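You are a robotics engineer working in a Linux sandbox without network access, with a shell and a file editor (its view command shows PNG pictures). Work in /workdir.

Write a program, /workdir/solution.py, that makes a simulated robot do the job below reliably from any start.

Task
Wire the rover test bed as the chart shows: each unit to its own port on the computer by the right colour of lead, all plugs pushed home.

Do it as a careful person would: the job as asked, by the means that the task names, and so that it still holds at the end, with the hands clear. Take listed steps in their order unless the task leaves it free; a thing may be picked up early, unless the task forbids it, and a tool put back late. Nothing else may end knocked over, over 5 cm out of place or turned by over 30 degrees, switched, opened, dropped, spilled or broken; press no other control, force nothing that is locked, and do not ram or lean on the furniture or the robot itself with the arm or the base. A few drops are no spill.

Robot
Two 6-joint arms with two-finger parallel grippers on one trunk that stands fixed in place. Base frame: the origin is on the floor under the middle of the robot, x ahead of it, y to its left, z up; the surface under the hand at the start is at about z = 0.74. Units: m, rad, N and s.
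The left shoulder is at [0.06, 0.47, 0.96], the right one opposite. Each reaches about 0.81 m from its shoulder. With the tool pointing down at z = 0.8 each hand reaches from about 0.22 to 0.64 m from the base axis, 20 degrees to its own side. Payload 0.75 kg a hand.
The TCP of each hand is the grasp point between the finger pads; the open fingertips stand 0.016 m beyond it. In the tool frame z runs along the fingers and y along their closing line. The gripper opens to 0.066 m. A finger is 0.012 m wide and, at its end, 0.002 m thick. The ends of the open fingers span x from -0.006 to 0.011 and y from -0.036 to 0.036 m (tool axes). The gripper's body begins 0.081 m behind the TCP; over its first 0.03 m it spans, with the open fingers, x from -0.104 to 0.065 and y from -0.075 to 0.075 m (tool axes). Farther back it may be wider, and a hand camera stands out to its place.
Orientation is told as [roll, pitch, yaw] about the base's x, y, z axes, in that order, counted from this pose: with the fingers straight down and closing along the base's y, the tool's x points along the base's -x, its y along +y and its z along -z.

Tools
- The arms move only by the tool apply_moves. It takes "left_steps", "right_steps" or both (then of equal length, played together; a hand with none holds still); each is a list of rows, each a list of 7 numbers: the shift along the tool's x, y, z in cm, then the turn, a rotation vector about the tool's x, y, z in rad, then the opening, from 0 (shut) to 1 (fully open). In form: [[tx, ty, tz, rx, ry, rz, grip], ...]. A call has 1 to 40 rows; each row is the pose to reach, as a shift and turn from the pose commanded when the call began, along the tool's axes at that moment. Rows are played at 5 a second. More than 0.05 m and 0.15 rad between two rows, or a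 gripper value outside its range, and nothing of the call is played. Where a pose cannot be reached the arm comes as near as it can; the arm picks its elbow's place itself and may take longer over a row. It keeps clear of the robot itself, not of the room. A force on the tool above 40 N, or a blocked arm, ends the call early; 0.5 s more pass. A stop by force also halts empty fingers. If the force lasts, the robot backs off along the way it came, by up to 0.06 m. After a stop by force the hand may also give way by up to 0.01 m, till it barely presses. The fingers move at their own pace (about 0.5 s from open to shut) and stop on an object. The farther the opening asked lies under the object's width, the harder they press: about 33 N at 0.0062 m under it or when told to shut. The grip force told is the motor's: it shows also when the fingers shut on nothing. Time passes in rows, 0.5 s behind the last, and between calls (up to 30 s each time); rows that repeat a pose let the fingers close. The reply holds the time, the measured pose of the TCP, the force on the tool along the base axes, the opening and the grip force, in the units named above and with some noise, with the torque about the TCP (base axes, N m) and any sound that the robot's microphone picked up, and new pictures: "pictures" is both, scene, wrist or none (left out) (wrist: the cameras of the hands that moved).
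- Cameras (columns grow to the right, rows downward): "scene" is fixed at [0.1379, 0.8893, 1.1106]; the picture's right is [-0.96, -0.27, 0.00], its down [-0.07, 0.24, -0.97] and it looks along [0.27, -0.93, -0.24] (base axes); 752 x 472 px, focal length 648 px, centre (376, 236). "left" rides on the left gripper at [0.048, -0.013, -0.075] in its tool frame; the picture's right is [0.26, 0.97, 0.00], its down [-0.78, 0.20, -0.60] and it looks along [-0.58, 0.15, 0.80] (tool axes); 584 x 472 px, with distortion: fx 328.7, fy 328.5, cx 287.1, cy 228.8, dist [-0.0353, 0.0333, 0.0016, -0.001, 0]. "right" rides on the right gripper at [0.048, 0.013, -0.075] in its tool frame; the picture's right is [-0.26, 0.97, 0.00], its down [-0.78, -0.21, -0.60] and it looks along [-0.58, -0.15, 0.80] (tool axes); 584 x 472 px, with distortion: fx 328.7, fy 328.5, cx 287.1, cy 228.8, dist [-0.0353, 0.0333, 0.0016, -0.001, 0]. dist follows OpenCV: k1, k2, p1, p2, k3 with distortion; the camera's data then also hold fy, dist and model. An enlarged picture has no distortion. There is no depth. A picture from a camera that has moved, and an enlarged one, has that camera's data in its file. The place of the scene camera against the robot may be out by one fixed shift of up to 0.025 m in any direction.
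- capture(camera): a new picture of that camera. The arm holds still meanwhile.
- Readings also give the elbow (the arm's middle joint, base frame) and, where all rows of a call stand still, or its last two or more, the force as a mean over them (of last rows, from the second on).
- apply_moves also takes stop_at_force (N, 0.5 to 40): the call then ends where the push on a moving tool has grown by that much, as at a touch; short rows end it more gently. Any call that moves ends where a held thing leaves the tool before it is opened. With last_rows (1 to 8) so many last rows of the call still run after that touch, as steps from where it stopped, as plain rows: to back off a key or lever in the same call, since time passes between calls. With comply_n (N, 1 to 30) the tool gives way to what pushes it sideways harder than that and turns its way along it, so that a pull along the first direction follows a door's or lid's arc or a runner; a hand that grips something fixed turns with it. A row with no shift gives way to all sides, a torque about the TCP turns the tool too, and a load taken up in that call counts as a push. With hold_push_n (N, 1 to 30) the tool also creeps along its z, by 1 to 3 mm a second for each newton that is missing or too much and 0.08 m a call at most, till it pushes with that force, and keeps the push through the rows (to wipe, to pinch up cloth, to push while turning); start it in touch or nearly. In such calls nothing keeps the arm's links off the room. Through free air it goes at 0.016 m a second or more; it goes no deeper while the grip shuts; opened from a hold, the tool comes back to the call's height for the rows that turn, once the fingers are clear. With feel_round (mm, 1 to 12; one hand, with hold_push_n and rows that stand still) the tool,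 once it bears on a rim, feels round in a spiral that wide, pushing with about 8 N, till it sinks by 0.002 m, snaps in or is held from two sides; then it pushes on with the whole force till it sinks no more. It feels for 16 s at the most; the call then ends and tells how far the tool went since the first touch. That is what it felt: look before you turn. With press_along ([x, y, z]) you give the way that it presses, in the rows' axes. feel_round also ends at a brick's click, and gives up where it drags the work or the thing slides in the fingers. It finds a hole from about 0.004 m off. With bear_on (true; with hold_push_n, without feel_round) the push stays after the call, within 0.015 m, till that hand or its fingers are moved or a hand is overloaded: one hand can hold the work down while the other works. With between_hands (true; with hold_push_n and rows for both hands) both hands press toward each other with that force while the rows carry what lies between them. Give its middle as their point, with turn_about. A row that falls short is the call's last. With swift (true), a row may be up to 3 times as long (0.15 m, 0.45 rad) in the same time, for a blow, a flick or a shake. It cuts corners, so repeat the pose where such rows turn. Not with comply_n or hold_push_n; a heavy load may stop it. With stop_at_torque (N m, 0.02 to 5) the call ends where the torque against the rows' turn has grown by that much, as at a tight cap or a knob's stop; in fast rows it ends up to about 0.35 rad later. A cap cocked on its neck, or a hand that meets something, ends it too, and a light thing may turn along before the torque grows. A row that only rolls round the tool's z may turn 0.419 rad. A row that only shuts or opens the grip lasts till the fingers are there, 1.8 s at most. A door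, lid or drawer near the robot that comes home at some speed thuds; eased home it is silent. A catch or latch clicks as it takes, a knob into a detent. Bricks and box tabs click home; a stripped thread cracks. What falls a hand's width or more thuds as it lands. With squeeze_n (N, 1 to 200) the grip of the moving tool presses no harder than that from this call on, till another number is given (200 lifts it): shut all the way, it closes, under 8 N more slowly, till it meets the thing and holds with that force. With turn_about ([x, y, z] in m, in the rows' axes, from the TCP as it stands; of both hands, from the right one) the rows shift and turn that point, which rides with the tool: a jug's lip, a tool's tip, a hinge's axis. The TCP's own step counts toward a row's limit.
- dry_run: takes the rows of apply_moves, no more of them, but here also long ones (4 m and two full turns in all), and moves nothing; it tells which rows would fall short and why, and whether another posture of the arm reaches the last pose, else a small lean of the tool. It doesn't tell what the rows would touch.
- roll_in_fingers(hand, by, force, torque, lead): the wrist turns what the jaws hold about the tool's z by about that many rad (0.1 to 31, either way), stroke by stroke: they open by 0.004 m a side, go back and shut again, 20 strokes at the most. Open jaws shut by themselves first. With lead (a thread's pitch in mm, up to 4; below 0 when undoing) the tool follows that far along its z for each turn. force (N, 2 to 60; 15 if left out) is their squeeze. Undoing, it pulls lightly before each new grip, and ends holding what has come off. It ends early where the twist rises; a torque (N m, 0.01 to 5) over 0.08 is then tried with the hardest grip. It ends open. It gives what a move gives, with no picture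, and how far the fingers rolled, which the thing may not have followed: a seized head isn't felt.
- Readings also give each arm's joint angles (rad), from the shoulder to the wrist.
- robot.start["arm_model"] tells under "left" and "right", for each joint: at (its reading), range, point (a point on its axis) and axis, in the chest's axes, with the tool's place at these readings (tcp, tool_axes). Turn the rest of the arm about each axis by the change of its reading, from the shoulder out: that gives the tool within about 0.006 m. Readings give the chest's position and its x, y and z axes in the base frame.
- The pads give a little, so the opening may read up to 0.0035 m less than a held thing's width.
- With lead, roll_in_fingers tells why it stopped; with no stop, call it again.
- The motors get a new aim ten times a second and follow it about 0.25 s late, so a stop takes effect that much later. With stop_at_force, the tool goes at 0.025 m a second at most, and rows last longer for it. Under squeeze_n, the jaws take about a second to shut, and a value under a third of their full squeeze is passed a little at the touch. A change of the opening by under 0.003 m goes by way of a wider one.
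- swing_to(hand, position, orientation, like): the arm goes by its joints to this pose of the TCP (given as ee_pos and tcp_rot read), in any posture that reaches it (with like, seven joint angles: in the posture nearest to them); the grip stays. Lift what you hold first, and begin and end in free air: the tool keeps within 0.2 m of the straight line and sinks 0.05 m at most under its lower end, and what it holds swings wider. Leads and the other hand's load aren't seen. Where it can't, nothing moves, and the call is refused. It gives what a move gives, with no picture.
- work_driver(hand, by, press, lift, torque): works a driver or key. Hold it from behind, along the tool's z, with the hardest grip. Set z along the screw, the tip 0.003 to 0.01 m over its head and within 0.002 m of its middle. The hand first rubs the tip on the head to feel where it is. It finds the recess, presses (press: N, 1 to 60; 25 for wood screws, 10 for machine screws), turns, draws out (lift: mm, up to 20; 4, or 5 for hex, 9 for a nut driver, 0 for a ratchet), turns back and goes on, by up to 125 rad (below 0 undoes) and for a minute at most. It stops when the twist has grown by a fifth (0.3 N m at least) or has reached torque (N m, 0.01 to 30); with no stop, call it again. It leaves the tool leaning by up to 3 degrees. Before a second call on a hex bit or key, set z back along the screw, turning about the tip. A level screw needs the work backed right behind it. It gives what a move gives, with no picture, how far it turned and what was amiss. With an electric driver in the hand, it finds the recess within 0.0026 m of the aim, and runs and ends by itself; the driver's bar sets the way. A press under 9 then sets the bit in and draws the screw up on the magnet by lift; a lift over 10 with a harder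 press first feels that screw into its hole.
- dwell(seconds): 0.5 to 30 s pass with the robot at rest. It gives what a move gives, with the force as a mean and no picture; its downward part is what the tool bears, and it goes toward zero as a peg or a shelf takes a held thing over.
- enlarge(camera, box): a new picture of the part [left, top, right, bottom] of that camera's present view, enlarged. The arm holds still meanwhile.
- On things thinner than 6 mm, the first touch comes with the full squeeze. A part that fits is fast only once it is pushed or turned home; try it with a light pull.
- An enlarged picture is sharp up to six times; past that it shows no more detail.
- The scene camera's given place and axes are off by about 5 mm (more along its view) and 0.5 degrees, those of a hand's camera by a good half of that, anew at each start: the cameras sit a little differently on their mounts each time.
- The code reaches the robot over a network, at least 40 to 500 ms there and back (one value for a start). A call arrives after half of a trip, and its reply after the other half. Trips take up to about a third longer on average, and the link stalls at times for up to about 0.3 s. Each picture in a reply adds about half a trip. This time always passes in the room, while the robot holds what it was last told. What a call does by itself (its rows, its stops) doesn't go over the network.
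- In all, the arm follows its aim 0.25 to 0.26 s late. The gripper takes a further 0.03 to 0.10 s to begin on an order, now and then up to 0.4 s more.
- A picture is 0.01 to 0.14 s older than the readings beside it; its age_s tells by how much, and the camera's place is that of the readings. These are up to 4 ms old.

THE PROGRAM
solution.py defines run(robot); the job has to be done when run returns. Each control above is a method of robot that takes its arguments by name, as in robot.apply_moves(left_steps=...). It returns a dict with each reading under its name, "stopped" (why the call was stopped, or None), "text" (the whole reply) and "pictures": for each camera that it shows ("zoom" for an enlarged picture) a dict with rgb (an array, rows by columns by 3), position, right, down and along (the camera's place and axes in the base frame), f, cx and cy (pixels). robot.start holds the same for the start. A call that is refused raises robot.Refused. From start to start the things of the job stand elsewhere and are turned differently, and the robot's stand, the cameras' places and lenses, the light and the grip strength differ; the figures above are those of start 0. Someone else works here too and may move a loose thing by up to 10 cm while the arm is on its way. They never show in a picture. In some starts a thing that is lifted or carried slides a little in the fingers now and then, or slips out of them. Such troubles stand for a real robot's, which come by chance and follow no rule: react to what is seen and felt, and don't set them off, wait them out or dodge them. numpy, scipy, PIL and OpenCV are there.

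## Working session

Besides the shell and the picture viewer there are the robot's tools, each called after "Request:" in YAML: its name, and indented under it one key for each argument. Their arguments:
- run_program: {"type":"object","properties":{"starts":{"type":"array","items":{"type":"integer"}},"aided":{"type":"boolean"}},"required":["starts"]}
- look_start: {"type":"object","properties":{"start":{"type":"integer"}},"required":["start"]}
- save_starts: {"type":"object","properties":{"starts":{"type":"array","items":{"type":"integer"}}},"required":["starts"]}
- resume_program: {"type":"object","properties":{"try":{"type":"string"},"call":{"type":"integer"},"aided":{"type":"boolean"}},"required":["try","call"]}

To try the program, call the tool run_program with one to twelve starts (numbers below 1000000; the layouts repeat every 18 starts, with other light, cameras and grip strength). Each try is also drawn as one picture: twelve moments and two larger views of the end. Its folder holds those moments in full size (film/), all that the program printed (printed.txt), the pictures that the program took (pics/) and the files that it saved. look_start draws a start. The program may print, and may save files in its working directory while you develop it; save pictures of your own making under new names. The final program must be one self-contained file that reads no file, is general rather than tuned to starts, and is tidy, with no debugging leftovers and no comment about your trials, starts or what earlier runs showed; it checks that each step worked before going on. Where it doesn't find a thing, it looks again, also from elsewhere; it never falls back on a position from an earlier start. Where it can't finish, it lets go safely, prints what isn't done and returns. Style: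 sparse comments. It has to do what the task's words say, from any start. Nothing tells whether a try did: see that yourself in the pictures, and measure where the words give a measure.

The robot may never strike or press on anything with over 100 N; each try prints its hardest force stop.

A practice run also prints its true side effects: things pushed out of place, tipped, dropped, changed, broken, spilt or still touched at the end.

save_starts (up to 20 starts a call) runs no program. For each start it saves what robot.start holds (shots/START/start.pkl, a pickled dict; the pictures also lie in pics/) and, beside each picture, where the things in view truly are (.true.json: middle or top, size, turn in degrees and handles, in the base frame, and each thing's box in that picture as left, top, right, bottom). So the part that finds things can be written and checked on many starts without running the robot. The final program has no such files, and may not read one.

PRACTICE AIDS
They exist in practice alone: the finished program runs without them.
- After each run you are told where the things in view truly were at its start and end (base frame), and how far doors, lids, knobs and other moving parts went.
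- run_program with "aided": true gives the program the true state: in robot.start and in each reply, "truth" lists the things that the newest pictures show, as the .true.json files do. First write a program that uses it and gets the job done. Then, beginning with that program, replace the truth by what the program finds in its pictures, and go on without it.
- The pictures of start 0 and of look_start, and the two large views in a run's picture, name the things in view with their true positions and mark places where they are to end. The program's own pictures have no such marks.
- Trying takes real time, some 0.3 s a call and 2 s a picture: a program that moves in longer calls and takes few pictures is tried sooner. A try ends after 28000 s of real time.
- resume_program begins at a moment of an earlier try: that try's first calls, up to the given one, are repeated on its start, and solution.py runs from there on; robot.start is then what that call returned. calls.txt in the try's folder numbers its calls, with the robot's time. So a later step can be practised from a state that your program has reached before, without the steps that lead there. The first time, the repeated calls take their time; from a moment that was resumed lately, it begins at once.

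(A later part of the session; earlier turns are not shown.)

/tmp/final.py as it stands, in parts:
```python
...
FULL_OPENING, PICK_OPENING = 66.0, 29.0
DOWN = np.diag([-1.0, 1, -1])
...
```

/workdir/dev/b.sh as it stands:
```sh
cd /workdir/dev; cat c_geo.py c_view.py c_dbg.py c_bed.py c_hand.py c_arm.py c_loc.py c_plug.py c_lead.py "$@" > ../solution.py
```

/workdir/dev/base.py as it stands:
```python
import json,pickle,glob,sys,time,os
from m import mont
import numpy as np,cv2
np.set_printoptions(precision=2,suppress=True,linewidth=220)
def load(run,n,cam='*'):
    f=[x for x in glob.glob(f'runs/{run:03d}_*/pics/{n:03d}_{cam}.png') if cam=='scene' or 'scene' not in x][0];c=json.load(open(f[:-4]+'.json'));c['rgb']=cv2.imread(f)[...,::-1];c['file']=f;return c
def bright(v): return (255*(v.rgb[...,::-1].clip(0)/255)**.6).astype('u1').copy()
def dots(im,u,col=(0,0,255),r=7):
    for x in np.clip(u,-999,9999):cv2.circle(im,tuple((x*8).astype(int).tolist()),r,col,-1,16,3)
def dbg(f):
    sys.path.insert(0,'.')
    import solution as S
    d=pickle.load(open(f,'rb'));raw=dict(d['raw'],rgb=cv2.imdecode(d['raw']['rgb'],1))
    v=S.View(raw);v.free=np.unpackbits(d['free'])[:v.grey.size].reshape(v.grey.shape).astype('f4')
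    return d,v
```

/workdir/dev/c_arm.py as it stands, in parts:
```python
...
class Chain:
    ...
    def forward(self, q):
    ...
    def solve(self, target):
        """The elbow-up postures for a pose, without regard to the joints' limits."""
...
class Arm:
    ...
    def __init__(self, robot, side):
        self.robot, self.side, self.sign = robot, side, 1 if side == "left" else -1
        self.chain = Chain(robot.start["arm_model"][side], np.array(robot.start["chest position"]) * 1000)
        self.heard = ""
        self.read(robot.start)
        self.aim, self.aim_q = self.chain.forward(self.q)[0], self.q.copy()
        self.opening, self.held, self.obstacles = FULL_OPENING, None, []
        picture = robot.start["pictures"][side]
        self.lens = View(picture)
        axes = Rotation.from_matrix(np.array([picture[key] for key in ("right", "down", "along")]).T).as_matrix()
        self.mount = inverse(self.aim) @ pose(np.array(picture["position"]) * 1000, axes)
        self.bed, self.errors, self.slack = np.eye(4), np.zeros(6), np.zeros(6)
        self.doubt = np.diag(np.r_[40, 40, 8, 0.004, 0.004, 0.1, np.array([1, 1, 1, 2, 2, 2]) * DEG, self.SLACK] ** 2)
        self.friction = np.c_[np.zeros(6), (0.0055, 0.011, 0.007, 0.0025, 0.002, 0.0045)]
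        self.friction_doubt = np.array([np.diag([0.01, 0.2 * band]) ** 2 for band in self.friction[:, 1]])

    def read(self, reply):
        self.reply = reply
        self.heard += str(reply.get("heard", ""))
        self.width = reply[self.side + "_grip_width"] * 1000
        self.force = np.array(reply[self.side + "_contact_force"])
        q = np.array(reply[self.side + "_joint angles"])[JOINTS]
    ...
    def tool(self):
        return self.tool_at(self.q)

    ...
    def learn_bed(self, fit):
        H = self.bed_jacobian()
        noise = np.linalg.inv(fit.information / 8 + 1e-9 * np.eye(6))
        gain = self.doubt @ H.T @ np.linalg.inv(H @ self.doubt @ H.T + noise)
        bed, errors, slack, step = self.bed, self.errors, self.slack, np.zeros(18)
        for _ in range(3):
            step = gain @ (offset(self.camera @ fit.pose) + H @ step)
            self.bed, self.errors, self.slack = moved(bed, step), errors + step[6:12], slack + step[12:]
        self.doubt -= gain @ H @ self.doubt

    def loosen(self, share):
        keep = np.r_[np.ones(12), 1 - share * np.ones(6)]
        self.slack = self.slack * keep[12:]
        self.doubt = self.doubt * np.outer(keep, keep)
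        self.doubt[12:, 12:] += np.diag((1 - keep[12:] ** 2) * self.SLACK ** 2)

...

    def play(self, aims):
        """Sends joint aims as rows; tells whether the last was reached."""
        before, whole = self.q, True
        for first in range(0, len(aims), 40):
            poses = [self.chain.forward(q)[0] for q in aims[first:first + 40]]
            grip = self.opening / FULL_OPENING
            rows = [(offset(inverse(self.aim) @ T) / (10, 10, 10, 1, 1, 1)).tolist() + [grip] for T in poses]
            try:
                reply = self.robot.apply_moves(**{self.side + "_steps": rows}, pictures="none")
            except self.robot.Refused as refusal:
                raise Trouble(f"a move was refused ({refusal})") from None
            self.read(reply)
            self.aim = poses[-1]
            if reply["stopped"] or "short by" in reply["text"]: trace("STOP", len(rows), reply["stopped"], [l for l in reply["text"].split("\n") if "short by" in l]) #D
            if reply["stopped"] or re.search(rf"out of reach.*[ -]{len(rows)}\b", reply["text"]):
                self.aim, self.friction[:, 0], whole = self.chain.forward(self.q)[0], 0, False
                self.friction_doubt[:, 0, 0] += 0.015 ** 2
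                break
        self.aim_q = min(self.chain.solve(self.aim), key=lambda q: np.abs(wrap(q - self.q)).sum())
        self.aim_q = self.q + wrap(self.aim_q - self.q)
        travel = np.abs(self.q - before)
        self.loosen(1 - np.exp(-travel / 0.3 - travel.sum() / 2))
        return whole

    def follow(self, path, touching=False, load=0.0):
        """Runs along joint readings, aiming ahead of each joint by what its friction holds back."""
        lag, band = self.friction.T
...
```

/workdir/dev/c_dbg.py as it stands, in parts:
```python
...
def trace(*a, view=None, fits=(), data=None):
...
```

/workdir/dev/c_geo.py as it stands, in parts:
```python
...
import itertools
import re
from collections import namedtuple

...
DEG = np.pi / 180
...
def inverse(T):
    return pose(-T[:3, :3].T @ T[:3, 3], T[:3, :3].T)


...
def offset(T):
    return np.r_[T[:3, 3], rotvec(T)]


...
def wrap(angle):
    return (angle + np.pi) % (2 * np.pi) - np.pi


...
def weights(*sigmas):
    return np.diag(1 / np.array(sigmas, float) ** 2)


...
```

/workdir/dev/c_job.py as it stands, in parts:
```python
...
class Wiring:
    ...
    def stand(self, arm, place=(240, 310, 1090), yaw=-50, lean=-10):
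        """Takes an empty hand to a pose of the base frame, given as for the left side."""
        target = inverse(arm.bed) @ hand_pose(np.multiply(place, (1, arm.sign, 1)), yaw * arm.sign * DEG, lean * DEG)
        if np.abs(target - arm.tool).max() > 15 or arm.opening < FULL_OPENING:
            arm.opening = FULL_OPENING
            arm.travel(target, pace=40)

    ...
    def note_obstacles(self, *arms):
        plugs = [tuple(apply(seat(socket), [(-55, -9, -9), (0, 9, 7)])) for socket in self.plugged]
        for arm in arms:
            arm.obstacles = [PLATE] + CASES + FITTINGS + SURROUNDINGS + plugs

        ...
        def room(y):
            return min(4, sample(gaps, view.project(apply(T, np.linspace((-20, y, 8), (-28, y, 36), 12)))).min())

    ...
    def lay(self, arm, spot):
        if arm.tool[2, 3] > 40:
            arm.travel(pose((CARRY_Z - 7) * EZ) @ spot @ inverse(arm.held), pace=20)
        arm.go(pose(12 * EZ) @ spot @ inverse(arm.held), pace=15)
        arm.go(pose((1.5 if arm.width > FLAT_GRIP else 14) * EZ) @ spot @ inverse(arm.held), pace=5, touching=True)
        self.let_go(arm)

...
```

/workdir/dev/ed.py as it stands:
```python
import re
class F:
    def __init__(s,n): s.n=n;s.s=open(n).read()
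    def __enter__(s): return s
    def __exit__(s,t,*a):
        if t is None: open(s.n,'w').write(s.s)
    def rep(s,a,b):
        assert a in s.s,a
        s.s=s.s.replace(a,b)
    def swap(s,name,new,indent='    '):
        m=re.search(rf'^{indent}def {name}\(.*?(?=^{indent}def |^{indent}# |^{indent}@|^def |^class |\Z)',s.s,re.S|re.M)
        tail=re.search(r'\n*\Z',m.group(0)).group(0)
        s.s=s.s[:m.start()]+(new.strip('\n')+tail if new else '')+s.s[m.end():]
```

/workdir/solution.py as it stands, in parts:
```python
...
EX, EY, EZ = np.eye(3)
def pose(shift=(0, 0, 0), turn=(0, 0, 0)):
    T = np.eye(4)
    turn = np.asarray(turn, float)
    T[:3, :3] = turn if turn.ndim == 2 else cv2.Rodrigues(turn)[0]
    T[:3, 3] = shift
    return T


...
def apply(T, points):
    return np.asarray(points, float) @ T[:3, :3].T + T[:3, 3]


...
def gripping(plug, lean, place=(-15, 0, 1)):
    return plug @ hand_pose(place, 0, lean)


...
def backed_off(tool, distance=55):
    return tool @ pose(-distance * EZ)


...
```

```bash
cd /workdir; cat dev/c_plug.py; grep -h "STOP" runs/0{18,19,20,24}_*/log.txt | cut -c1-220 | head -30
```

```text
# Plug frame: origin in the middle of the body's front, x along the metal tip, z up.
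BODY = (-28, -8.5, -7), (0, 8.5, 7)
BOOT = (-40, -3.5, -3.5), (-28, 3.5, 3.5)
TAIL = (-52, -1.8, -3), (-40, 1.8, 1.5)
MIDDLE, REAR = -14 * EX, -40 * EX
TIPS = {"red": (8, 2.8, 2.8), "yellow": (8, 2.8, 2.8), "blue": (11, 6, 4), "green": (7, 6, 2.3)}
PLUG_SCORE = 0.58


def plug_outline(eye, spacing):
    rim = box_outline(eye, *BODY, 2.0, spacing)
    rows = [rim[~through_box(rim[:, :3], eye, (-48, -4.6, -4.6), (-28.6, 4.6, 4.6))]]
    radius = 4.62 + 0.151 * (eye[0] + 28)
    for way in (1, -1):
        angle = np.arctan2(eye[2], eye[1]) + way * np.arccos(np.clip(radius / np.hypot(eye[1], eye[2]), -1, 1))
        out = np.array([0, np.cos(angle), np.sin(angle)])
        side = segment(4.62 * out - 28 * EX, 3.11 * out - 38 * EX, out, STEP, spacing)
        rows.append(side[~through_box(2 * side[:, :3] - eye, eye, *BODY)])
    return np.vstack(rows)


def turned(plug, turn):
    return plug @ pose(MIDDLE, turn) @ pose(-MIDDLE)


def lying(middle, yaw):
    return pose(middle, yaw * EZ) @ pose(-MIDDLE)


def apart(plug, other):
    return np.linalg.norm(apply(plug, MIDDLE) - apply(other, MIDDLE))


def fit_plug(view, image, free, expected, stiffness, span=0.0, turns=((0, 0, 0),)):
    scale, start = view.f / expected[2, 3], expected
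    if span:
        starts = [pose(d * unit(expected[:3, 3])) @ turned(expected, turn) for d in (-4, 0, 4) for turn in turns]
        start = best_shift(view, image, free, plug_outline(inverse(expected)[:3, 3], 1.5), starts, span,
                           max(1.5, span * scale / 14))
    spacing = float(np.clip(4 / scale, 0.6, 1.5))
    return Fit(view, image, free, lambda eye: plug_outline(eye, spacing), start, expected, stiffness,
               (4 + 1.5 * scale, 3 + scale, 3 + scale / 2, 3, 3), 0.12)


def hide_plug(view, free, T, colour, margin):
    length, half_y, half_z = TIPS[colour]
    for box in (BODY, ((0, -half_y, -half_z), (length, half_y, half_z)), ((-50, -4.5, -6), (-28, 4.5, 4.5))):
        cover(view, free, apply(T, corners(*box)), margin)


def overlap(view, mask, T):
    """How well the mask fills a plug's picture and leaves its rim clear, from 0 to 1."""
    hulls = [view.project(apply(T, corners(*box))) for box in ((np.add(BODY[0], 0.5), np.add(BODY[1], -0.5)), BOOT, TAIL)]
    middle = apply(T, MIDDLE)
    scale = view.f / max(30, middle[2])
    low, high = (np.clip(view.project(middle) + d * scale, 0, view.size).astype(int) for d in (-40, 40))
    window = np.s_[low[1]:high[1], low[0]:high[0]]
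    outside = np.ones(mask[window].shape, np.uint8)
    if not outside.size:
        return 0.0
    for hull in hulls:
        cv2.fillConvexPoly(outside, cv2.convexHull(((hull - low) * 8).astype(np.int32)), 0, shift=3)
    distance = cv2.distanceTransform(outside, cv2.DIST_L2, 3)[view.free[window] > 0.5] / scale
    filled = mask[window][view.free[window] > 0.5]
    return filled[distance == 0].sum() / (1 + (distance == 0).sum() + 0.6 * filled[(0 < distance) & (distance < 6)].sum())


def lumps(whole, view, camera, colour):
    """The patches of the table that a lead's colour covers as widely as a plug does."""
    def disc(size):
        return cv2.getStructuringElement(cv2.MORPH_ELLIPSE, (size, size))

    table = np.stack(np.mgrid[-400:120:1.5, -640:640:1.5, 7:8], -1)[:, :, 0]
    pixels = view.project(apply(inverse(camera), table)).astype(np.float32).clip(-99, 9999)
    own, hidden = ((cv2.remap(image, pixels, None, cv2.INTER_LINEAR) > 0.4).astype(np.uint8)
                   for image in (whole.tint(colour) * whole.free, whole.free - view.free))
    covered = own | hidden & cv2.morphologyEx(own, cv2.MORPH_CLOSE, disc(9))
    covered &= (table[..., 0] < -2) | (np.abs(table[..., 1]) > 364)
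    thick = cv2.distanceTransform(covered, cv2.DIST_L2, 5) * 1.5 > 6.5
    count, labels = cv2.connectedComponents(cv2.dilate(thick.astype(np.uint8), disc(5)))
    patches = [table[labels == label] for label in range(1, count)]
    return [patch for patch in patches if len(patch) < 1300
            and not any(through_box(patch.mean(0), camera[:3, 3], *box) for box in CASES + FITTINGS)]


def find_plugs(whole, camera, colour, least=PLUG_SCORE):
    """The plugs of a colour that lie on the table, in the bed frame, each with a score."""
    view, image, tint = whole.only(colour), whole.cutout(colour), whole.tint(colour)
    mask, cable = (tint > 0.4).astype(np.float32), np.where(view.free, tint > 0.3, np.float32(0.4))
    tails = np.array([apply(pose(REAR - 3 * EZ, yaw * DEG * EZ), np.outer(range(-36, -9, 3), EX)) for yaw in range(-24, 25, 4)])

    def rating(fit):
        trailing = sample(cable, view.project(apply(fit.pose, tails))).mean(1).max()
        return 0.62 * overlap(view, mask, fit.pose) + 0.26 * fit.share + 0.12 * trailing + 0.015 * (camera @ fit.pose)[0, 0]

    def fit_on(patch):
        guesses = [inverse(camera) @ lying(patch.mean(0), yaw * DEG) @ pose(d * EX)
                   for yaw in range(0, 360, 15) for d in (-6, 1, 8)]
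        scores, fits = np.array([overlap(view, mask, T) for T in guesses]), []
        for _ in range(4):
            best = int(scores.argmax())
            fits.append(fit_plug(view, image, view.free, guesses[best], weights(8, 8, 1, 0.05, 0.05, 0.2)))
            scores[(best // 3 * 3 + np.arange(-3, 6)) % len(scores)] = -1
        return max(fits, key=rating)

    found = []
    for patch in lumps(whole, view, camera, colour):
        for _ in range(2):  # two plugs may touch
            fit, spread = fit_on(patch), patch - patch.mean(0)
            if rating(fit) < 0.82:
                half = spread @ np.linalg.eigh(spread.T @ spread)[1][:, -1] > 0
                fit = max(fit, fit_on(patch[half]), fit_on(patch[~half]), key=rating)
            shown = whole.shows(apply(fit.pose, corners((-34, -8, -6), (0, 8, 6)))).mean()
            if rating(fit) > least and shown > 0.7:
                found.append((rating(fit) * shown, camera @ fit.pose))
            hide_plug(view, mask, fit.pose, colour, 3)
            patch = patch[sample(mask, view.project(apply(inverse(camera), patch))) > 0.5]
            if len(patch) < 60:
                break
    return found


def refit_plug(whole, camera, plug, colour):
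    """The pose of a plug that lies about there, perhaps tilted; None where the picture does not show it."""
    view, image, stiffness = whole.only(colour), whole.cutout(colour), weights(10, 10, 4, 0.15, 0.15, 0.2)
    fits = []
    for span, rolls, turns in ((5, (0,), (0,)), (14, (0, -30, 30, -60, 60, 90), (-18, 0, 18))):
        tilts = [np.array([0, pitch, yaw]) * DEG for pitch in turns for yaw in turns]
        fits += [fit_plug(view, image, view.free, inverse(camera) @ turned(plug, roll * DEG * EX), stiffness, span, tilts)
                 for roll in rolls]
        fit = max(fits, key=lambda fit: fit.share - 0.05 * abs((camera @ fit.pose)[2, 1]) - (fit.count < 30))
        if fit.share > 0.88:
            break
    trace("  near", [round(f.share, 2) for f in fits], fit.count, offset(inverse(plug) @ camera @ fit.pose) / U, offset(camera @ fit.pose) / U, view=view, fits=[fit], data=dict(colour=colour, camera=camera, plug=plug))
    return camera @ fit.pose if fit.share > 0.6 and fit.count >= 30 else None


def fit_held(view, expected, colour):
    """Fits a plug that the fingers hold, allowing for it to have slid or tilted; None where that fails."""
    image, mask, everywhere = view.cutout(colour), view.tint(colour) > 0.4, np.ones_like(view.grey)
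    rated = []
    for span, pitch in ((3, 0), (8, 0), (14, 0), (8, 9), (8, -9), (8, 18), (8, -18), (8, 27), (8, -27)):
        fit = fit_plug(view, image, everywhere, expected, weights(3, 0.5, 3, 0.01, 0.15, 0.01), span, [pitch * DEG * EY])
        rated.append((overlap(view, mask, fit.pose) + 0.25 * fit.share, fit))
        if rated[-1][0] > 1.02:
            break
    rating, fit = max(rated, key=lambda item: item[0])
    fit.rating = rating #D
    return fit if rating > 0.9 and fit.share > 0.45 else None


def colour_share(plug, colour, sights):
    """How much of a plug's place has that colour in the best of some pictures; 1 where none shows it."""
    body = apply(plug, np.mgrid[-24:-3:4, -4:5:4, :1].reshape(3, -1).T)
    return max(((sample(view.tint(colour), view.project(points)) > 0.3).mean() for view, camera in sights
                for points in [apply(inverse(camera), body)] if view.shows(points).all()), default=1)


def cable_points(view, camera, colour):
    """Where a lead covers the table, in the bed frame."""
    pixels = np.argwhere(view.tint(colour) * view.free > 0.4)[:, ::-1]
    rays = view.rays(pixels) @ camera[:3, :3].T
    rays = rays[rays[:, 2] < -0.2]
    points = camera[:3, 3] + rays * (4 - camera[2, 3]) / rays[:, 2:]
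    points = np.unique((points[(points[:, 0] < -5) & (np.abs(points[:, 1]) < 600)] / 4).round(), axis=0) * 4
    return points[KDTree(points).query(points, 4)[0][:, -1] < 10]


 STOP None ["right hand out of reach, approached as far as the arm can: row 16 (row 16: the arm can't take that pose from this posture; short by 0.006 m and 0.017 rad)"]
 STOP stopped in row 5 (right hand): the held thing left the tool; the commanded pose is now the measured one []
 STOP stopped in row 10 (right hand): the held thing left the tool; the commanded pose is now the measured one []
 STOP None ["left hand out of reach, approached as far as the arm can: row 17 (row 17: the arm can't take that pose from this posture; short by 0.019 m and 0.052 rad)"]
 STOP None ["left hand out of reach, approached as far as the arm can: row 17 (row 17: the arm can't take that pose from this posture; short by 0.012 m and 0.07 rad)"]
 STOP None ["left hand out of reach, approached as far as the arm can: row 3 (row 3: the arm can't take that pose from this posture; short by 0.008 m and 0.035 rad)"]
 STOP stopped in row 5 (left hand): the held thing left the tool; the commanded pose is now the measured one []
 STOP None ["left hand out of reach, approached as far as the arm can: row 24 (row 24: the arm can't take that pose from this posture; short by 0.002 m and 0.052 rad)"]
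 STOP None ["left hand out of reach, approached as far as the arm can: row 22 (row 22: the arm can't take that pose from this posture; short by 0.014 m and 0.07 rad)"]
 STOP 5 stopped in row 5 (right hand): the force on the tool passed its limit at 48 N (the readings are from after the stop); the commanded pose is now the measured one []
 STOP 15 stopped in row 15 (right hand): the force on the tool passed its limit at 40 N (the readings are from after the stop); the commanded pose is now the measured one []
 STOP 15 stopped in row 13 (right hand): the force on the tool passed its limit at 45 N (the readings are from after the stop); the commanded pose is now the measured one []
 STOP 5 stopped in row 5 (right hand): the force on the tool passed its limit at 46 N (the readings are from after the stop); the commanded pose is now the measured one []
 STOP 16 stopped in row 16 (right hand): the force on the tool passed its limit at 40 N (the readings are from after the stop); the commanded pose is now the measured one []
 STOP 16 stopped in row 16 (right hand): the force on the tool passed its limit at 40 N (the readings are from after the stop); the commanded pose is now the measured one []
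 STOP 15 stopped in row 15 (right hand): the force on the tool passed its limit at 43 N (the readings are from after the stop); the commanded pose is now the measured one []
 STOP 18 None ["right hand out of reach, approached as far as the arm can: row 16 (row 16: the arm would meet the robot's body; short by 0.005 m and 0.017 rad)"]
 STOP 21 None ["right hand out of reach, approached as far as the arm can: row 17 (row 17: the arm can't take that pose from this posture; short by 0.014 m and 0.035 rad)"]
```

```bash
cd /workdir/dev; cat > /tmp/e1.py <<'E'
import sys; sys.path.insert(0,'.')
from ed import F
with F('c_geo.py') as f:
    f.rep("import re\n","")
with F('c_arm.py') as f:
    f.rep('''        self.doubt -= gain @ H @ self.doubt
''','''        kept = np.eye(18) - gain @ H
        doubt = kept @ self.doubt @ kept.T + gain @ noise @ gain.T
        self.doubt = (doubt + doubt.T) / 2
        self.loosen(0.01)
''')
    f.rep("noise = np.linalg.inv(fit.information / 8 + 1e-9 * np.eye(6))","noise = np.linalg.inv(fit.information / 8 + weights(300, 300, 300, 1, 1, 1))")
    f.rep('''        self.opening, self.held, self.obstacles = FULL_OPENING, None, []
''','''        self.opening, self.held = FULL_OPENING, None
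''')
    f.rep('''        self.bed, self.errors, self.slack = np.eye(4), np.zeros(6), np.zeros(6)
        self.doubt = np.diag(np.r_[40, 40, 8, 0.004, 0.004, 0.1, np.array([1, 1, 1, 2, 2, 2]) * DEG, self.SLACK] ** 2)
''','')
    f.rep('''for band in self.friction[:, 1]])
''','''for band in self.friction[:, 1]])
        self.forget_bed()

    def forget_bed(self):
        self.bed, self.errors, self.slack, self.obstacles = np.eye(4), np.zeros(6), np.zeros(6), []
        self.doubt = np.diag(np.r_[40, 40, 8, 0.004, 0.004, 0.1, np.array([1, 1, 1, 2, 2, 2]) * DEG, self.SLACK] ** 2)
''')
    f.swap('play','''
    def play(self, aims):
        """Sends joint aims as rows; tells whether all of them were reached."""
        before, whole = self.q, True
        for first in range(0, len(aims), 40):
            poses = [self.chain.forward(q)[0] for q in aims[first:first + 40]]
            grip = self.opening / FULL_OPENING
            rows = [(offset(inverse(self.aim) @ T) / (10, 10, 10, 1, 1, 1)).tolist() + [grip] for T in poses]
            try:
                self.read(self.robot.apply_moves(**{self.side + "_steps": rows}, pictures="none"))
                self.aim, whole = poses[-1], not self.reply["stopped"] and "short by" not in self.reply["text"]
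            except self.robot.Refused as refusal:
                print(f"A move was refused: {refusal}")
                whole = False
            if not whole:
                trace("STOP", len(rows), self.reply["stopped"], [l for l in self.reply["text"].split("\\n") if "short by" in l], self.q.round(2).tolist(), aims[-1].round(2).tolist())
                self.aim, self.friction[:, 0] = self.chain.forward(self.q)[0], 0
                self.friction_doubt[:, 0, 0] += 0.015 ** 2
                break
        self.aim_q = min(self.chain.solve(self.aim), key=lambda q: np.abs(wrap(q - self.q)).sum())
        self.aim_q = self.q + wrap(self.aim_q - self.q)
        travel = np.abs(self.q - before)
        self.loosen(1 - np.exp(-travel / 0.3 - travel.sum() / 2))
        return whole
''')
E
python3 /tmp/e1.py; cd ..; for d in runs/0{18,19,20,24}_*; do grep -H -B3 -A3 "short by" $d/log.txt | cut -c1-170 | sed 's/^runs.//;s/.log.txt//'; done | head -70
```

```text
018_start14- survey 236.00 r(-168,375,34) r(-96,269,35) g(-112,-202,13) g(-82,-329,12) []
018_start14- order {'red': 24.0, 'green': 24.0} g-329>-295:0.0 g-202>-23:0.1 r269>23:0.3 r375>295:2.7
018_start14- plan green -295 right 0.88 lean 45 twist 0 (-82,-329,12) None  
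018_start14: STOP None ["right hand out of reach, approached as far as the arm can: row 16 (row 16: the arm can't take that pose from this posture; short by 
018_start14- TROUBLE the arm was stopped on its way
018_start14-#45   bed left 3 310 0.77 [-0.7  0.1 -0.6] [-0.  -0.2 -0. ] 
018_start14-#46   bed right 3 278 0.79 [-0.5 -0.2  0.2] [-0.1  0.1 -0.2] 
019_start44- survey 356.80 r(-144,117,-44) b(-46,-55,1) b(-30,-179,7) g(-113,-249,-21) g(-145,45,75) []
019_start44- order {'red': 14.5, 'blue': 25.7, 'green': 43.9} r117>23:-3.0 b-55>180:2.4 b-179>69:13.0 b-55>69:16.0
019_start44- plan red 23 left 0.59 lean 45 twist 0 (-144,117,-44) None  
019_start44: STOP None ["left hand out of reach, approached as far as the arm can: row 17 (row 17: the arm can't take that pose from this posture; short by 0
019_start44- TROUBLE the arm was stopped on its way
019_start44-#57   bed left 1 361 0.81 [-0.3  0.6 -0.6] [0.3 0.2 0.2] 
019_start44-#58   bed right 1 339 0.85 [0.3 0.1 0.4] [ 0.1 -0.2 -0. ] 
020_start30-#92   inspect POWER left 73 0.96 [-1.3 -0.  -0.1 -3.8  2.2 -1.3] 23
020_start30- order {'red': 12.0} r238>295:0.0
020_start30- plan red 295 left 0.45 lean 42 twist 0 (-66,238,38) None  
020_start30: STOP None ["left hand out of reach, approached as far as the arm can: row 17 (row 17: the arm can't take that pose from this posture; short by 0
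020_start30- TROUBLE the arm was stopped on its way
020_start30-#93   bed left 4 213 0.79 [-0.4  0.3 -0.1] [0.1 0.1 0.1] 
020_start30-#94   bed right 4 195 0.67 [-0.9 -0.7 -0.7] [ 0.2 -0.1 -0. ] 
--
020_start30-   push 4 [ 1.4  0.3 -0.2 -0.1  0.3  0.1] [-15.5   1.9   6.2] 
020_start30-   push 7 [ 1.7  0.3 -0.4 -0.   0.3 -0.1] [-20.4   2.3   8.7] 
020_start30-   push 10 [ 1.7  0.4 -0.4  0.1  0.3 -0. ] [-23.5   3.8   8.7] 
020_start30: STOP None ["left hand out of reach, approached as far as the arm can: row 3 (row 3: the arm can't take that pose from this posture; short by 0.0
020_start30- TROUBLE the arm was stopped on its way
020_start30-#171   bed left 4 206 0.80 [-0.2  0.4 -0.2] [0.2 0.1 0.1] 
020_start30-#172   bed right 4 172 0.64 [-1.3 -1.2  0.8] [ 0.3  0.  -0.2] 
020_start43-   hover [-2.7  3.3  2.4  7.9 -1.6  5.1]
020_start43-#102   near [1.0] 96 [ 2.3  0.4 -1.2  0.2 -0.3 -0.4] [-121.2  313.7    6.2    0.1   -0.3   72.3]
020_start43-   grip [-0.5 -0.5 -0.1] 15.90 [ 2.7 -3.4  0. ]
020_start43: STOP None ["left hand out of reach, approached as far as the arm can: row 24 (row 24: the arm can't take that pose from this posture; short by 0
020_start43- TROUBLE the arm was stopped on its way
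020_start43-#103   bed left 4 203 0.76 [-0.2  0.9  0. ] [0.3 0.1 0. ] 
020_start43-#104   bed right 4 211 0.72 [-1.1 -0.9  0.4] [ 0.2 -0.  -0.1] 
--
020_start43-#107   bed left 1 104 0.97 [-0.5 -0.3 -0.1] [-0.1  0.1 -0.1] 
020_start43- order {'red': 12.0} r292>295:-1.0
020_start43- plan red 295 left 0.80 lean 45 twist 0 (-83,292,44) None  
020_start43: STOP None ["left hand out of reach, approached as far as the arm can: row 22 (row 22: the arm can't take that pose from this posture; short by 0
020_start43- TROUBLE the arm was stopped on its way
020_start43-#108   bed left 4 185 0.73 [-0.1  0.6  0.2] [ 0.2 -0.   0. ] 
020_start43-#109   bed right 4 206 0.70 [-0.7 -0.5  0.2] [ 0.1 -0.  -0.1] 
024_start41-#58 no bed
024_start41-   cable 18 -0.01 0.65
024_start41-   grip [ 0.6  0.2 -1. ] 3.20 [0.8 1.9 0.5]
024_start41: STOP 18 None ["right hand out of reach, approached as far as the arm can: row 16 (row 16: the arm would meet the robot's body; short by 0.005 m 
024_start41-   drawn 3.20 [ 2.   3.8 -2.5]
024_start41-#59   bed left 4 299 0.70 [-2.   1.7  1.8] [-0.3 -0.1  0.1] 
024_start41-#60   bed right 4 309 0.76 [ 0.6 -0.1 -2.3] [-0.4  0.2  0.5] 
--
024_start41-#119   inspect RADIO right 62 0.82 [-0.9  0.1  0.1 -0.5  3.7  0.2] -23
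024_start41- order {'green': 12.0} g-352>-295:0.0
024_start41- plan green -295 right 0.60 lean 45 twist 0 (-44,-352,6) None  
024_start41: STOP 21 None ["right hand out of reach, approached as far as the arm can: row 17 (row 17: the arm can't take that pose from this posture; short 
024_start41-#120   bed right 1 121 0.82 [3.2 3.6 1. ] [ 0.9  0.  -0.3] 
024_start41-#121   NOTFOUND
024_start41-#122   near [0.29, 0.23, 0.25, 0.23, 0.23, 0.28, 0.16] 16 [ 2.5 -5.   1.6  1.9  3.2  9.5] [ -41.4 -357.1    8.6    0.8    3.6   15.7]
```

```bash
cd /workdir; cat dev/t8.py | head -60; cat dev/L.py | head -30; sed -n 100,103p runs/024_start41/calls.txt | cut -c1-300
```

```text
from base import *
sys.path.insert(0,'.')
import solution as S
from solution import *
S.trace=lambda *a,**k:None
LAY=pickle.load(open('dev/lay.pkl','rb'))
def cable(a,b):
    t=np.linspace(0,1,120)[:,None]
    for k in range(260,40,-10):
        c0,c1,c2,c3=apply(a,(-40,0,0)),apply(a,(-k,0,0)),apply(b,(-k,0,0)),apply(b,(-40,0,0))
        P=(1-t)**3*c0+3*t*(1-t)**2*c1+3*t*t*(1-t)*c2+t**3*c3
        if np.linalg.norm(np.diff(P,axis=0),axis=1).sum()<355:break
    P=np.vstack([P]+[apply(p,np.mgrid[-40:1:4,-8:9:4,:1].reshape(3,-1).T) for p in (a,b)]);P[:,2]=4
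    return P
for s in map(int,sys.argv[1:]) if len(sys.argv)>1 else range(18):
    class R: Refused=KeyError;start=pickle.load(open(f'shots/{s}/start.pkl','rb'))
    w=Wiring(R);t0=time.process_time()
    for a in w.arms:a.bed=LAY[s][0];a.travel=lambda T,a=a,**k:setattr(a,'went',(T@a.held)[1,3])
    w.loose={c:list(v) for c,v in LAY[s][1].items()};out=[]
    for n in range(20):
        w.note_obstacles(*w.arms)
        if len(w.plugged)==8:break
        for c in CHART:w.cables[c]=cable(*(w.loose[c]+[seat(k) for k in CHART[c] if k in w.plugged]))
        m=w.choose()
        if m is None: out.append('NONE');break
        c=m.socket.colour;tag=f"{m.arm.side[0].upper()}:{c[0]}{m.plug[1,3]:.0f}"+(f"t{m.twist/DEG:.0f}" if m.twist else '')
        cc=cover_cost(m.plug,c,w.wired())
        if cc>.5:tag+=f'[cov{cc:.0f}]'
        if m.by_cable: out.append(tag+'CABLE');break
        w.loose[c]=[p for p in w.loose[c] if p is not m.plug]
        if m.spot is None:
            tag+=f'>{m.socket.y}'
            if w.loose[c]:
                m.arm.held=inverse(gripping(np.eye(4),m.lean));m.arm.went=m.socket.y;w.tow(m);m.arm.held=None
                if m.arm.went!=m.socket.y:tag+=f'tow{m.arm.went:.0f}'
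                o=towed(w.loose[c][0],(-85,m.arm.went,0),TOW_LENGTH);k=[k for k in CHART[c] if k!=m.socket][0]
                w.loose[c]=[lying(apply(o,MIDDLE),resting_yaw(apply(o,MIDDLE),seat(m.socket),k))]
            w.plugged.append(m.socket)
        else:
            o=w.other_end(m.plug,c);mid=apply(m.spot,MIDDLE);sp=lying(mid,resting_yaw(mid,o,m.socket))
            w.loose[c]=[lying(apply(p,MIDDLE),resting_yaw(apply(p,MIDDLE),sp,mate(m.socket))) for p in w.loose[c]];w.relays[m.socket].append(m.spot);w.loose[c].append(sp);tag+='~'+brief(sp)+('A' if w.in_work!=m.socket else '')
        if m.cost>5: tag+=f'${m.cost:.0f}'
        out.append(tag)
    print(s,LAY[s][0][:2,3].round(),f'{time.process_time()-t0:.0f}s',*out,flush=True)
import numpy as np, cv2, pickle, time, os
from scipy.spatial.transform import Rotation as Rot
R0=np.diag([-1.,1,-1])
def rot(r,p,y): return Rot.from_euler('xyz',[r,p,y]).as_matrix()@R0
def rv(R): return Rot.from_matrix(R).as_rotvec()
def ex(v): return Rot.from_rotvec(v).as_matrix()
LOG=[]
class Arm:
    def __init__(s,robot,side):
        s.robot=robot;s.side=side;s.r=robot.start;s.g=1.
        s.cp,s.cR=s.pose()
    def pose(s):
        return np.array(s.r[s.side+'_ee_pos']),rot(*s.r[s.side+'_tcp_rot'])
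    def rows(s,poses,pictures='none',**k):
        rows=[list(100*s.cR.T@(p-s.cp))+list(rv(s.cR.T@R))+[s.g] for p,R in poses]
        s.r=s.robot.apply_moves(**{s.side+'_steps':[[float(x) for x in r] for r in rows]},pictures=pictures,**k)
        s.cp,s.cR=poses[-1]
        LOG.append(dict(side=s.side,cp=s.cp,cR=s.cR,poses=poses,r={k:v for k,v in s.r.items() if k!='pictures'}))
        if s.r['stopped']: print('STOP',s.r['stopped'])
        return s.r
    def go(s,p,R=None,g=None,step=.03,hold=1,**k):
        p=np.array(p,float)
        if R is None:R=s.cR
        if g is not None:s.g=g
        w=rv(s.cR.T@R)
        n=int(max(1,np.ceil(np.linalg.norm(p-s.cp)/step),np.ceil(np.linalg.norm(w)/.12)))
        return s.rows([(s.cp+(p-s.cp)*t,s.cR@ex(w*t)) for t in list(np.arange(1,n+1)/n)+[1]*hold],**k)
    def show(s,t=''):
        p,R=s.pose()
        print(t,'t',s.r['time'],'cmd',np.round(s.cp*1e3,1),'err',np.round((p-s.cp)*1e3,1),np.round(np.degrees(rv(R@s.cR.T)),1),'F',s.r[s.side+'_contact_force'],'q',s.r[s.side+'_joint angles'],s.r[s.side+'_grip_width'])
100 172.8 s apply_moves
101 174.9 s apply_moves
102 178.3 s apply_moves
103 178.7 s capture
```

```bash
cd /workdir; sh dev/b.sh c_job.py; cat > dev/t14.py <<'E'
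from base import *
sys.path.insert(0,'.')
import solution as S
from solution import *
S.trace=lambda *a,**k:None
np.set_printoptions(precision=2)
LAY=pickle.load(open('dev/lay.pkl','rb'))
for s,i,p,lean in ((5,1,(-44,-352,6),45),(12,0,(-66,238,38),42),(8,0,(-144,117,-44),45)):
    class R: Refused=KeyError;start=pickle.load(open(f'shots/{s}/start.pkl','rb'))
    w=Wiring(R);a=w.arms[i];a.bed=LAY[s][0];w.note_obstacles(a)
    print(a.chain.limits.T, a.chain.bend)
    def follow(path,*k): a.q=path[-1];a.path=path
    a.follow=follow;w.stand(a)
    plug=pose((p[0],p[1],7),p[2]*DEG*EZ);lean*=DEG
    a.travel(backed_off(gripping(plug,lean),50/np.cos(lean)))
    for n,q in enumerate(a.path):
        T=a.chain.forward(q)[0];print(n+1,q,T[:3,3].round(),(apply(T,-a.chain.hand*EZ)-a.chain.shoulder).round(),round(a.chain.room(q),3))
E
python3 dev/t14.py
```

```text
[[-3.05 -1.82  0.03 -3.05 -1.83 -3.05]
 [ 3.05  1.22  3.11  3.05  2.2   3.05]] 0.19602797637786407
1 [ 0.7  -0.29  1.79 -0.    1.74 -0.13] [ 253. -310. 1089.] [207. 173. 327.] 0.455
2 [ 0.65 -0.33  1.86  0.01  1.63 -0.13] [ 262. -314. 1074.] [207. 157. 314.] 0.489
3 [ 0.6  -0.36  1.94  0.03  1.51 -0.13] [ 271. -317. 1059.] [206. 142. 299.] 0.515
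4 [ 0.56 -0.39  2.01  0.05  1.4  -0.13] [ 280. -321. 1045.] [205. 128. 283.] 0.54
5 [ 0.52 -0.41  2.09  0.07  1.28 -0.14] [ 289. -325. 1030.] [204. 116. 266.] 0.564
6 [ 0.48 -0.42  2.16  0.08  1.16 -0.14] [ 298. -329. 1015.] [203. 105. 249.] 0.587
7 [ 0.44 -0.42  2.22  0.1   1.05 -0.14] [ 307. -333. 1001.] [201.  96. 231.] 0.608
8 [ 0.41 -0.42  2.28  0.12  0.93 -0.14] [ 316. -337.  986.] [201.  88. 213.] 0.628
9 [ 0.39 -0.41  2.34  0.14  0.82 -0.14] [ 325. -341.  971.] [200.  81. 194.] 0.647
10 [ 0.36 -0.39  2.39  0.15  0.7  -0.14] [ 334. -345.  957.] [200.  76. 176.] 0.664
11 [ 0.34 -0.36  2.43  0.17  0.59 -0.14] [ 343. -349.  942.] [201.  72. 158.] 0.676
12 [ 0.33 -0.32  2.47  0.19  0.47 -0.14] [ 352. -353.  927.] [202.  69. 139.] 0.639
13 [ 0.32 -0.27  2.5   0.21  0.35 -0.15] [ 361. -356.  913.] [204.  67. 121.] 0.608
14 [ 0.31 -0.21  2.52  0.22  0.24 -0.15] [ 370. -360.  898.] [206.  66. 103.] 0.583
15 [ 0.3  -0.15  2.54  0.24  0.12 -0.15] [ 379. -364.  883.] [209.  65.  85.] 0.565
16 [ 0.3  -0.07  2.55  0.26  0.01 -0.15] [ 388. -368.  869.] [212.  65.  67.] 0.553
17 [ 0.3   0.    2.56  0.28 -0.11 -0.15] [ 397. -372.  854.] [215.  66.  49.] 0.548
18 [ 0.3   0.09  2.56  0.3  -0.23 -0.15] [ 406. -376.  839.] [218.  68.  30.] 0.548
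19 [ 0.3   0.17  2.55  0.31 -0.34 -0.15] [ 415. -380.  825.] [221.  69.  11.] 0.554
20 [ 0.31  0.26  2.54  0.33 -0.46 -0.15] [ 424. -384.  810.] [224.  71.  -8.] 0.566
[[-3.05 -1.82  0.03 -3.05 -1.83 -3.05]
 [ 3.05  1.22  3.11  3.05  2.2   3.05]] 0.19610050061861595
1 [ 0.67 -0.3   1.78  0.07  1.74 -0.16] [ 249.  305. 1091.] [ 211. -166.  329.] 0.455
2 [ 0.59 -0.34  1.86  0.16  1.63 -0.18] [ 254.  304. 1079.] [ 213. -142.  316.] 0.49
3 [ 0.51 -0.38  1.95  0.25  1.51 -0.21] [ 259.  303. 1067.] [ 213. -119.  300.] 0.519
4 [ 0.44 -0.42  2.04  0.34  1.4  -0.23] [ 264.  302. 1054.] [210. -99. 282.] 0.549
5 [ 0.38 -0.45  2.14  0.42  1.28 -0.26] [ 269.  301. 1042.] [204. -82. 262.] 0.58
6 [ 0.33 -0.48  2.23  0.51  1.17 -0.29] [ 274.  300. 1030.] [197. -68. 241.] 0.611
7 [ 0.3  -0.51  2.32  0.6   1.05 -0.31] [ 279.  299. 1018.] [188. -58. 220.] 0.613
8 [ 0.28 -0.53  2.4   0.69  0.94 -0.34] [ 284.  298. 1006.] [180. -52. 199.] 0.59
9 [ 0.28 -0.53  2.48  0.78  0.82 -0.36] [289. 298. 993.] [172. -49. 180.] 0.568
10 [ 0.29 -0.53  2.54  0.87  0.71 -0.39] [294. 297. 981.] [165. -49. 161.] 0.546
11 [ 0.32 -0.51  2.59  0.96  0.59 -0.41] [299. 296. 969.] [159. -52. 145.] 0.518
12 [ 0.35 -0.49  2.63  1.05  0.48 -0.44] [304. 295. 957.] [155. -57. 131.] 0.479
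13 [ 0.4  -0.45  2.65  1.14  0.36 -0.47] [309. 294. 945.] [152. -65. 119.] 0.453
14 [ 0.46 -0.41  2.67  1.23  0.25 -0.49] [314. 293. 932.] [150. -74. 108.] 0.438
15 [ 0.52 -0.36  2.67  1.32  0.13 -0.52] [319. 292. 920.] [149. -85.  99.] 0.434
16 [ 0.59 -0.3   2.66  1.41  0.02 -0.54] [324. 291. 908.] [149. -99.  91.] 0.412
17 [ 0.65 -0.23  2.64  1.5  -0.1  -0.57] [329. 290. 896.] [ 150. -114.   83.] 0.389
18 [ 0.71 -0.16  2.61  1.59 -0.21 -0.59] [334. 289. 884.] [ 153. -132.   75.] 0.367
19 [ 0.77 -0.08  2.57  1.68 -0.33 -0.62] [339. 288. 872.] [ 156. -151.   66.] 0.344
20 [ 0.82  0.01  2.52  1.77 -0.44 -0.65] [344. 288. 859.] [ 160. -173.   56.] 0.322
21 [ 0.87  0.1   2.45  1.86 -0.56 -0.67] [349. 287. 847.] [ 166. -196.   44.] 0.3
22 [ 0.9   0.2   2.37  1.94 -0.67 -0.7 ] [354. 286. 835.] [ 174. -220.   31.] 0.277
23 [ 0.92  0.3   2.28  2.03 -0.79 -0.72] [359. 285. 823.] [ 185. -244.   15.] 0.255
24 [ 0.93  0.41  2.17  2.12 -0.9  -0.75] [364. 284. 811.] [ 199. -268.   -1.] 0.233
[[-3.05 -1.82  0.03 -3.05 -1.83 -3.05]
 [ 3.05  1.22  3.11  3.05  2.2   3.05]] 0.19609500664582358
1 [ 0.75 -0.27  1.77 -0.    1.74 -0.13] [ 248.  297. 1088.] [ 203. -187.  327.] 0.455
2 [ 0.74 -0.29  1.83  0.02  1.63 -0.14] [ 253.  288. 1072.] [ 200. -184.  312.] 0.479
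3 [ 0.74 -0.3   1.9   0.04  1.51 -0.14] [ 258.  279. 1057.] [ 198. -181.  297.] 0.5
4 [ 0.74 -0.31  1.96  0.06  1.4  -0.15] [ 263.  271. 1042.] [ 196. -178.  280.] 0.521
5 [ 0.74 -0.31  2.02  0.08  1.28 -0.15] [ 267.  262. 1026.] [ 194. -177.  263.] 0.54
6 [ 0.74 -0.3   2.07  0.1   1.16 -0.16] [ 272.  253. 1011.] [ 193. -176.  245.] 0.559
7 [ 0.74 -0.29  2.12  0.12  1.05 -0.16] [277. 244. 995.] [ 192. -176.  227.] 0.576
8 [ 0.75 -0.28  2.17  0.13  0.93 -0.17] [282. 235. 980.] [ 191. -177.  209.] 0.592
9 [ 0.75 -0.25  2.22  0.15  0.82 -0.17] [286. 227. 964.] [ 190. -178.  190.] 0.607
10 [ 0.76 -0.22  2.25  0.17  0.7  -0.17] [291. 218. 949.] [ 189. -181.  171.] 0.619
11 [ 0.78 -0.18  2.29  0.19  0.58 -0.18] [296. 209. 934.] [ 188. -184.  152.] 0.63
12 [ 0.79 -0.13  2.31  0.21  0.47 -0.18] [301. 200. 918.] [ 187. -188.  133.] 0.639
13 [ 0.81 -0.08  2.34  0.23  0.35 -0.19] [305. 192. 903.] [ 186. -193.  113.] 0.646
14 [ 0.82 -0.02  2.35  0.25  0.23 -0.19] [310. 183. 887.] [ 184. -199.   94.] 0.652
15 [ 0.84  0.05  2.36  0.27  0.12 -0.2 ] [315. 174. 872.] [ 182. -205.   74.] 0.655
16 [ 0.86  0.12  2.36  0.29  0.   -0.2 ] [320. 165. 856.] [ 180. -212.   54.] 0.656
17 [ 0.89  0.19  2.36  0.31 -0.11 -0.21] [324. 156. 841.] [ 178. -218.   34.] 0.656
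18 [ 0.91  0.27  2.35  0.33 -0.23 -0.21] [329. 148. 826.] [ 175. -226.   13.] 0.653
19 [ 0.93  0.35  2.34  0.35 -0.35 -0.21] [334. 139. 810.] [ 172. -233.   -8.] 0.648
```

```bash
cd /workdir; cat > dev/x4.py <<'E'


def run(robot):
    w=Wiring(robot)
    for i,goal in ((1,[0.31,0.1,2.45,0.33,-0.46,-0.15]),(0,[0.93,0.2,2.2,2.12,-0.9,-0.75])):
        a=w.arms[i]
        w.stand(a,(310,360,1020),0,0)
    for i,goal in ((1,[0.31,0.1,2.45,0.33,-0.46,-0.15]),(0,[0.93,0.2,2.2,2.12,-0.9,-0.75])):
        a=w.arms[i]
        w.stand(a)
        goal=np.array(goal)
        for shift in np.arange(0,1,0.1):
            s=a.aim_q;n=1+int(np.abs(goal-s).max()/0.12)
            mid=s[4]/(s[4]-goal[4])
            ts=np.r_[(np.arange(n)+(mid*n+shift)%1)/n,1]
            aims=[s+t*(goal-s) for t in ts]
            for err in (0,0.01,0.03):
                E=pose(turn=(0,0,err))
                rows=[(offset(inverse(a.aim)@a.chain.forward(q)[0]@pose(turn=(err,0,0)))/(10,10,10,1,1,1)).tolist()+[1] for q in aims]
                try:
                    r=robot.dry_run(**{a.side+'_steps':rows})
                    print(a.side,round(shift,1),err,round(min(abs(q[4]) for q in aims),3),r['text'][:160].replace('\n',' '))
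                except robot.Refused as e: print('refused',e)
E
sh dev/b.sh c_job.py x4.py
```

```text
(no output)
```

Request:
run_program:
  starts: [0]
  aided: true

```text
start 0: the program ran to its end; ended at 14 s after 64 calls; force stops 0; side effects: none; picture: runs/025_start0/film.png
truly, at the start (base frame, m): blue lead middle [0.254, -0.024, 0.746]; blue plug middle [0.343, 0.059, 0.747], turned -80.0 degrees; blue plug middle [0.367, -0.069, 0.747], turned -79.0 degrees; red lead middle [0.314, 0.267, 0.743]; red plug middle [0.426, 0.31, 0.747], turned -102.0 degrees; red plug middle [0.399, 0.183, 0.747], turned -102.0 degrees; green lead middle [0.324, -0.081, 0.743]; green plug middle [0.431, -0.028, 0.747], turned -97.0 degrees; green plug middle [0.416, -0.157, 0.747], turned -97.0 degrees; yellow lead middle [0.261, 0.072, 0.743]; yellow plug middle [0.358, 0.142, 0.747], turned -87.0 degrees; yellow plug middle [0.364, 0.012, 0.747], turned -87.0 degrees
truly, at the end (base frame, m): blue lead middle [0.254, -0.024, 0.746]; blue plug middle [0.343, 0.059, 0.747], turned -80.0 degrees; blue plug middle [0.367, -0.069, 0.747], turned -79.0 degrees; red lead middle [0.314, 0.267, 0.743]; red plug middle [0.426, 0.31, 0.747], turned -102.0 degrees; red plug middle [0.399, 0.183, 0.747], turned -102.0 degrees; green lead middle [0.324, -0.081, 0.743]; green plug middle [0.431, -0.028, 0.747], turned -97.0 degrees; green plug middle [0.416, -0.157, 0.747], turned -97.0 degrees; yellow lead middle [0.261, 0.072, 0.743]; yellow plug middle [0.358, 0.142, 0.747], turned -87.0 degrees; yellow plug middle [0.364, 0.012, 0.747], turned -87.0 degrees
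 18, 19, 20, 21, 22, 23, 24, 25 (row 17: the arm can't take that pose from this posture; short by 0.006 m and 0.035 rad; anot
left 0.2 0 0.023 every row is in reach
left 0.2 0.01 0.023 every row is in reach
left 0.2 0.03 0.023 left hand would fall short: row 17, 18, 19, 20, 21, 22, 23, 24, 25 (row 17: the arm can't take that pose from this posture; short by 0.008 m and 0.035 rad; anot
left 0.3 0 0.035 every row is in reach
left 0.3 0.01 0.035 every row is in reach
left 0.3 0.03 0.035 left hand would fall short: row 17, 18, 19, 20, 21, 22, 23, 24, 25 (row 17: the arm can't take that pose from this posture; short by 0.009 m and 0.052 rad; anot
left 0.4 0 0.046 every row is in reach
left 0.4 0.01 0.046 every row is in reach
left 0.4 0.03 0.046 left hand would fall short: row 17, 18, 19, 20, 21, 22, 23, 24, 25 (row 17: the arm can't take that pose from this posture; short by 0.009 m and 0.052 rad; anot
left 0.5 0 0.058 every row is in reach
left 0.5 0.01 0.058 left hand would fall short: row 17 (row 17: the arm can't take that pose from this posture; short by 0.013 m and 0.07 rad; another posture of the arm reaches th
left 0.5 0.03 0.058 left hand would fall short: row 17, 18, 19, 20, 21, 22, 23, 24, 25 (row 17: the arm can't take that pose from this posture; short by 0.017 m and 0.087 rad; anot
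left 0.6 0 0.046 every row is in reach
left 0.6 0.01 0.046 every row is in reach
left 0.6 0.03 0.046 left hand would fall short: row 17, 18, 19, 20, 21, 22, 23, 24, 25 (row 17: the arm can't take that pose from this posture; short by 0.019 m and 0.087 rad; anot
left 0.7 0 0.035 every row is in reach
left 0.7 0.01 0.035 left hand would fall short: row 17 (row 17: the arm can't take that pose from this posture; short by 0.015 m and 0.07 rad; another posture of the arm reaches th
left 0.7 0.03 0.035 left hand would fall short: row 17, 18, 19, 20, 21, 22, 23, 24, 25 (row 17: joint 4 at its end (1 is at the shoulder); short by 0.007 m and 0.052 rad; another p
left 0.8 0 0.023 every row is in reach
left 0.8 0.01 0.023 every row is in reach
left 0.8 0.03 0.023 left hand would fall short: row 17, 18, 19, 20, 21, 22, 23, 24, 25 (row 17: the arm can't take that pose from this posture; short by 0.021 m and 0.105 rad; anot
left 0.9 0 0.012 every row is in reach
left 0.9 0.01 0.012 every row is in reach
left 0.9 0.03 0.012 left hand would fall short: row 18, 19, 20, 21, 22, 23, 24, 25 (row 18: the arm can't take that pose from this posture; short by 0.022 m and 0.105 rad; another
```

```bash
cd /workdir; cut -c1-60 runs/025_start0/printed.txt | head -36; cat > dev/x4.py <<'E'


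def run(robot):
    w=Wiring(robot)
    G=((1,[0.31,0.1,2.45,0.33,-0.46,-0.15]),(0,[0.93,0.2,2.2,2.12,-0.9,-0.75]))
    for a in sorted(w.arms, key=lambda arm: -arm.sign * arm.tool[1, 3]):
        w.stand(a,(310,360,1020),0,0)
    for i,goal in G:
        a=w.arms[i]
        w.stand(a)
        goal=np.array(goal)
        for sync in (0,1):
            if sync:
                q0=a.q
                a.read(robot.swing_to(hand=a.side,position=(a.aim[:3,3]/1000).tolist(),orientation=Rotation.from_matrix(a.aim[:3,:3]@DOWN).as_euler('xyz').tolist(),like=np.insert(a.aim_q,2,0).tolist()))
                print('swing',((a.q-q0)*1000).round(1),a.reply['time'],a.reply['text'][:100].replace('\n',' '))
            for shift in (0.05,0.5,0.9):
                s=a.aim_q;n=1+int(np.abs(goal-s).max()/0.12)
                mid=s[4]/(s[4]-goal[4])
                ts=np.r_[(np.arange(n)+(mid*n+shift)%1)/n,1]
                aims=[s+t*(goal-s) for t in ts];out=''
                for err in np.arange(-6,7)*0.004:
                    rows=[(offset(inverse(a.aim)@a.chain.forward(q)[0]@pose(turn=(err,0,0)))/(10,10,10,1,1,1)).tolist()+[1] for q in aims]
                    out+='.' if 'every' in robot.dry_run(**{a.side+'_steps':rows})['text'] else 'X'
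                print(a.side,sync,shift,out)
E
sh dev/b.sh c_job.py x4.py
```

```text
right 0.0 0 0.0 every row is in reach
right 0.0 0.01 0.0 every row is in reach
right 0.0 0.03 0.0 right hand would fall short: row 17, 18, 
right 0.1 0 0.012 every row is in reach
right 0.1 0.01 0.012 every row is in reach
right 0.1 0.03 0.012 right hand would fall short: row 17, 18
right 0.2 0 0.023 every row is in reach
right 0.2 0.01 0.023 every row is in reach
right 0.2 0.03 0.023 right hand would fall short: row 17, 18
right 0.3 0 0.035 every row is in reach
right 0.3 0.01 0.035 every row is in reach
right 0.3 0.03 0.035 right hand would fall short: row 17, 18
right 0.4 0 0.047 every row is in reach
right 0.4 0.01 0.047 every row is in reach
right 0.4 0.03 0.047 right hand would fall short: row 17, 18
right 0.5 0 0.058 right hand would fall short: row 17 (row 1
right 0.5 0.01 0.058 every row is in reach
right 0.5 0.03 0.058 right hand would fall short: row 17, 18
right 0.6 0 0.047 every row is in reach
right 0.6 0.01 0.047 every row is in reach
right 0.6 0.03 0.047 right hand would fall short: row 17, 18
right 0.7 0 0.035 every row is in reach
right 0.7 0.01 0.035 every row is in reach
right 0.7 0.03 0.035 right hand would fall short: row 17, 18
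right 0.8 0 0.023 every row is in reach
right 0.8 0.01 0.023 every row is in reach
right 0.8 0.03 0.023 right hand would fall short: row 17, 18
right 0.9 0 0.012 right hand would fall short: row 17 (row 1
right 0.9 0.01 0.012 every row is in reach
right 0.9 0.03 0.012 right hand would fall short: row 16, 17
left 0.0 0 0.0 every row is in reach
left 0.0 0.01 0.0 left hand would fall short: row 18 (row 18
left 0.0 0.03 0.0 left hand would fall short: row 17, 18, 19
left 0.1 0 0.012 every row is in reach
left 0.1 0.01 0.012 every row is in reach
left 0.1 0.03 0.012 left hand would fall short: row 17, 18, 
```

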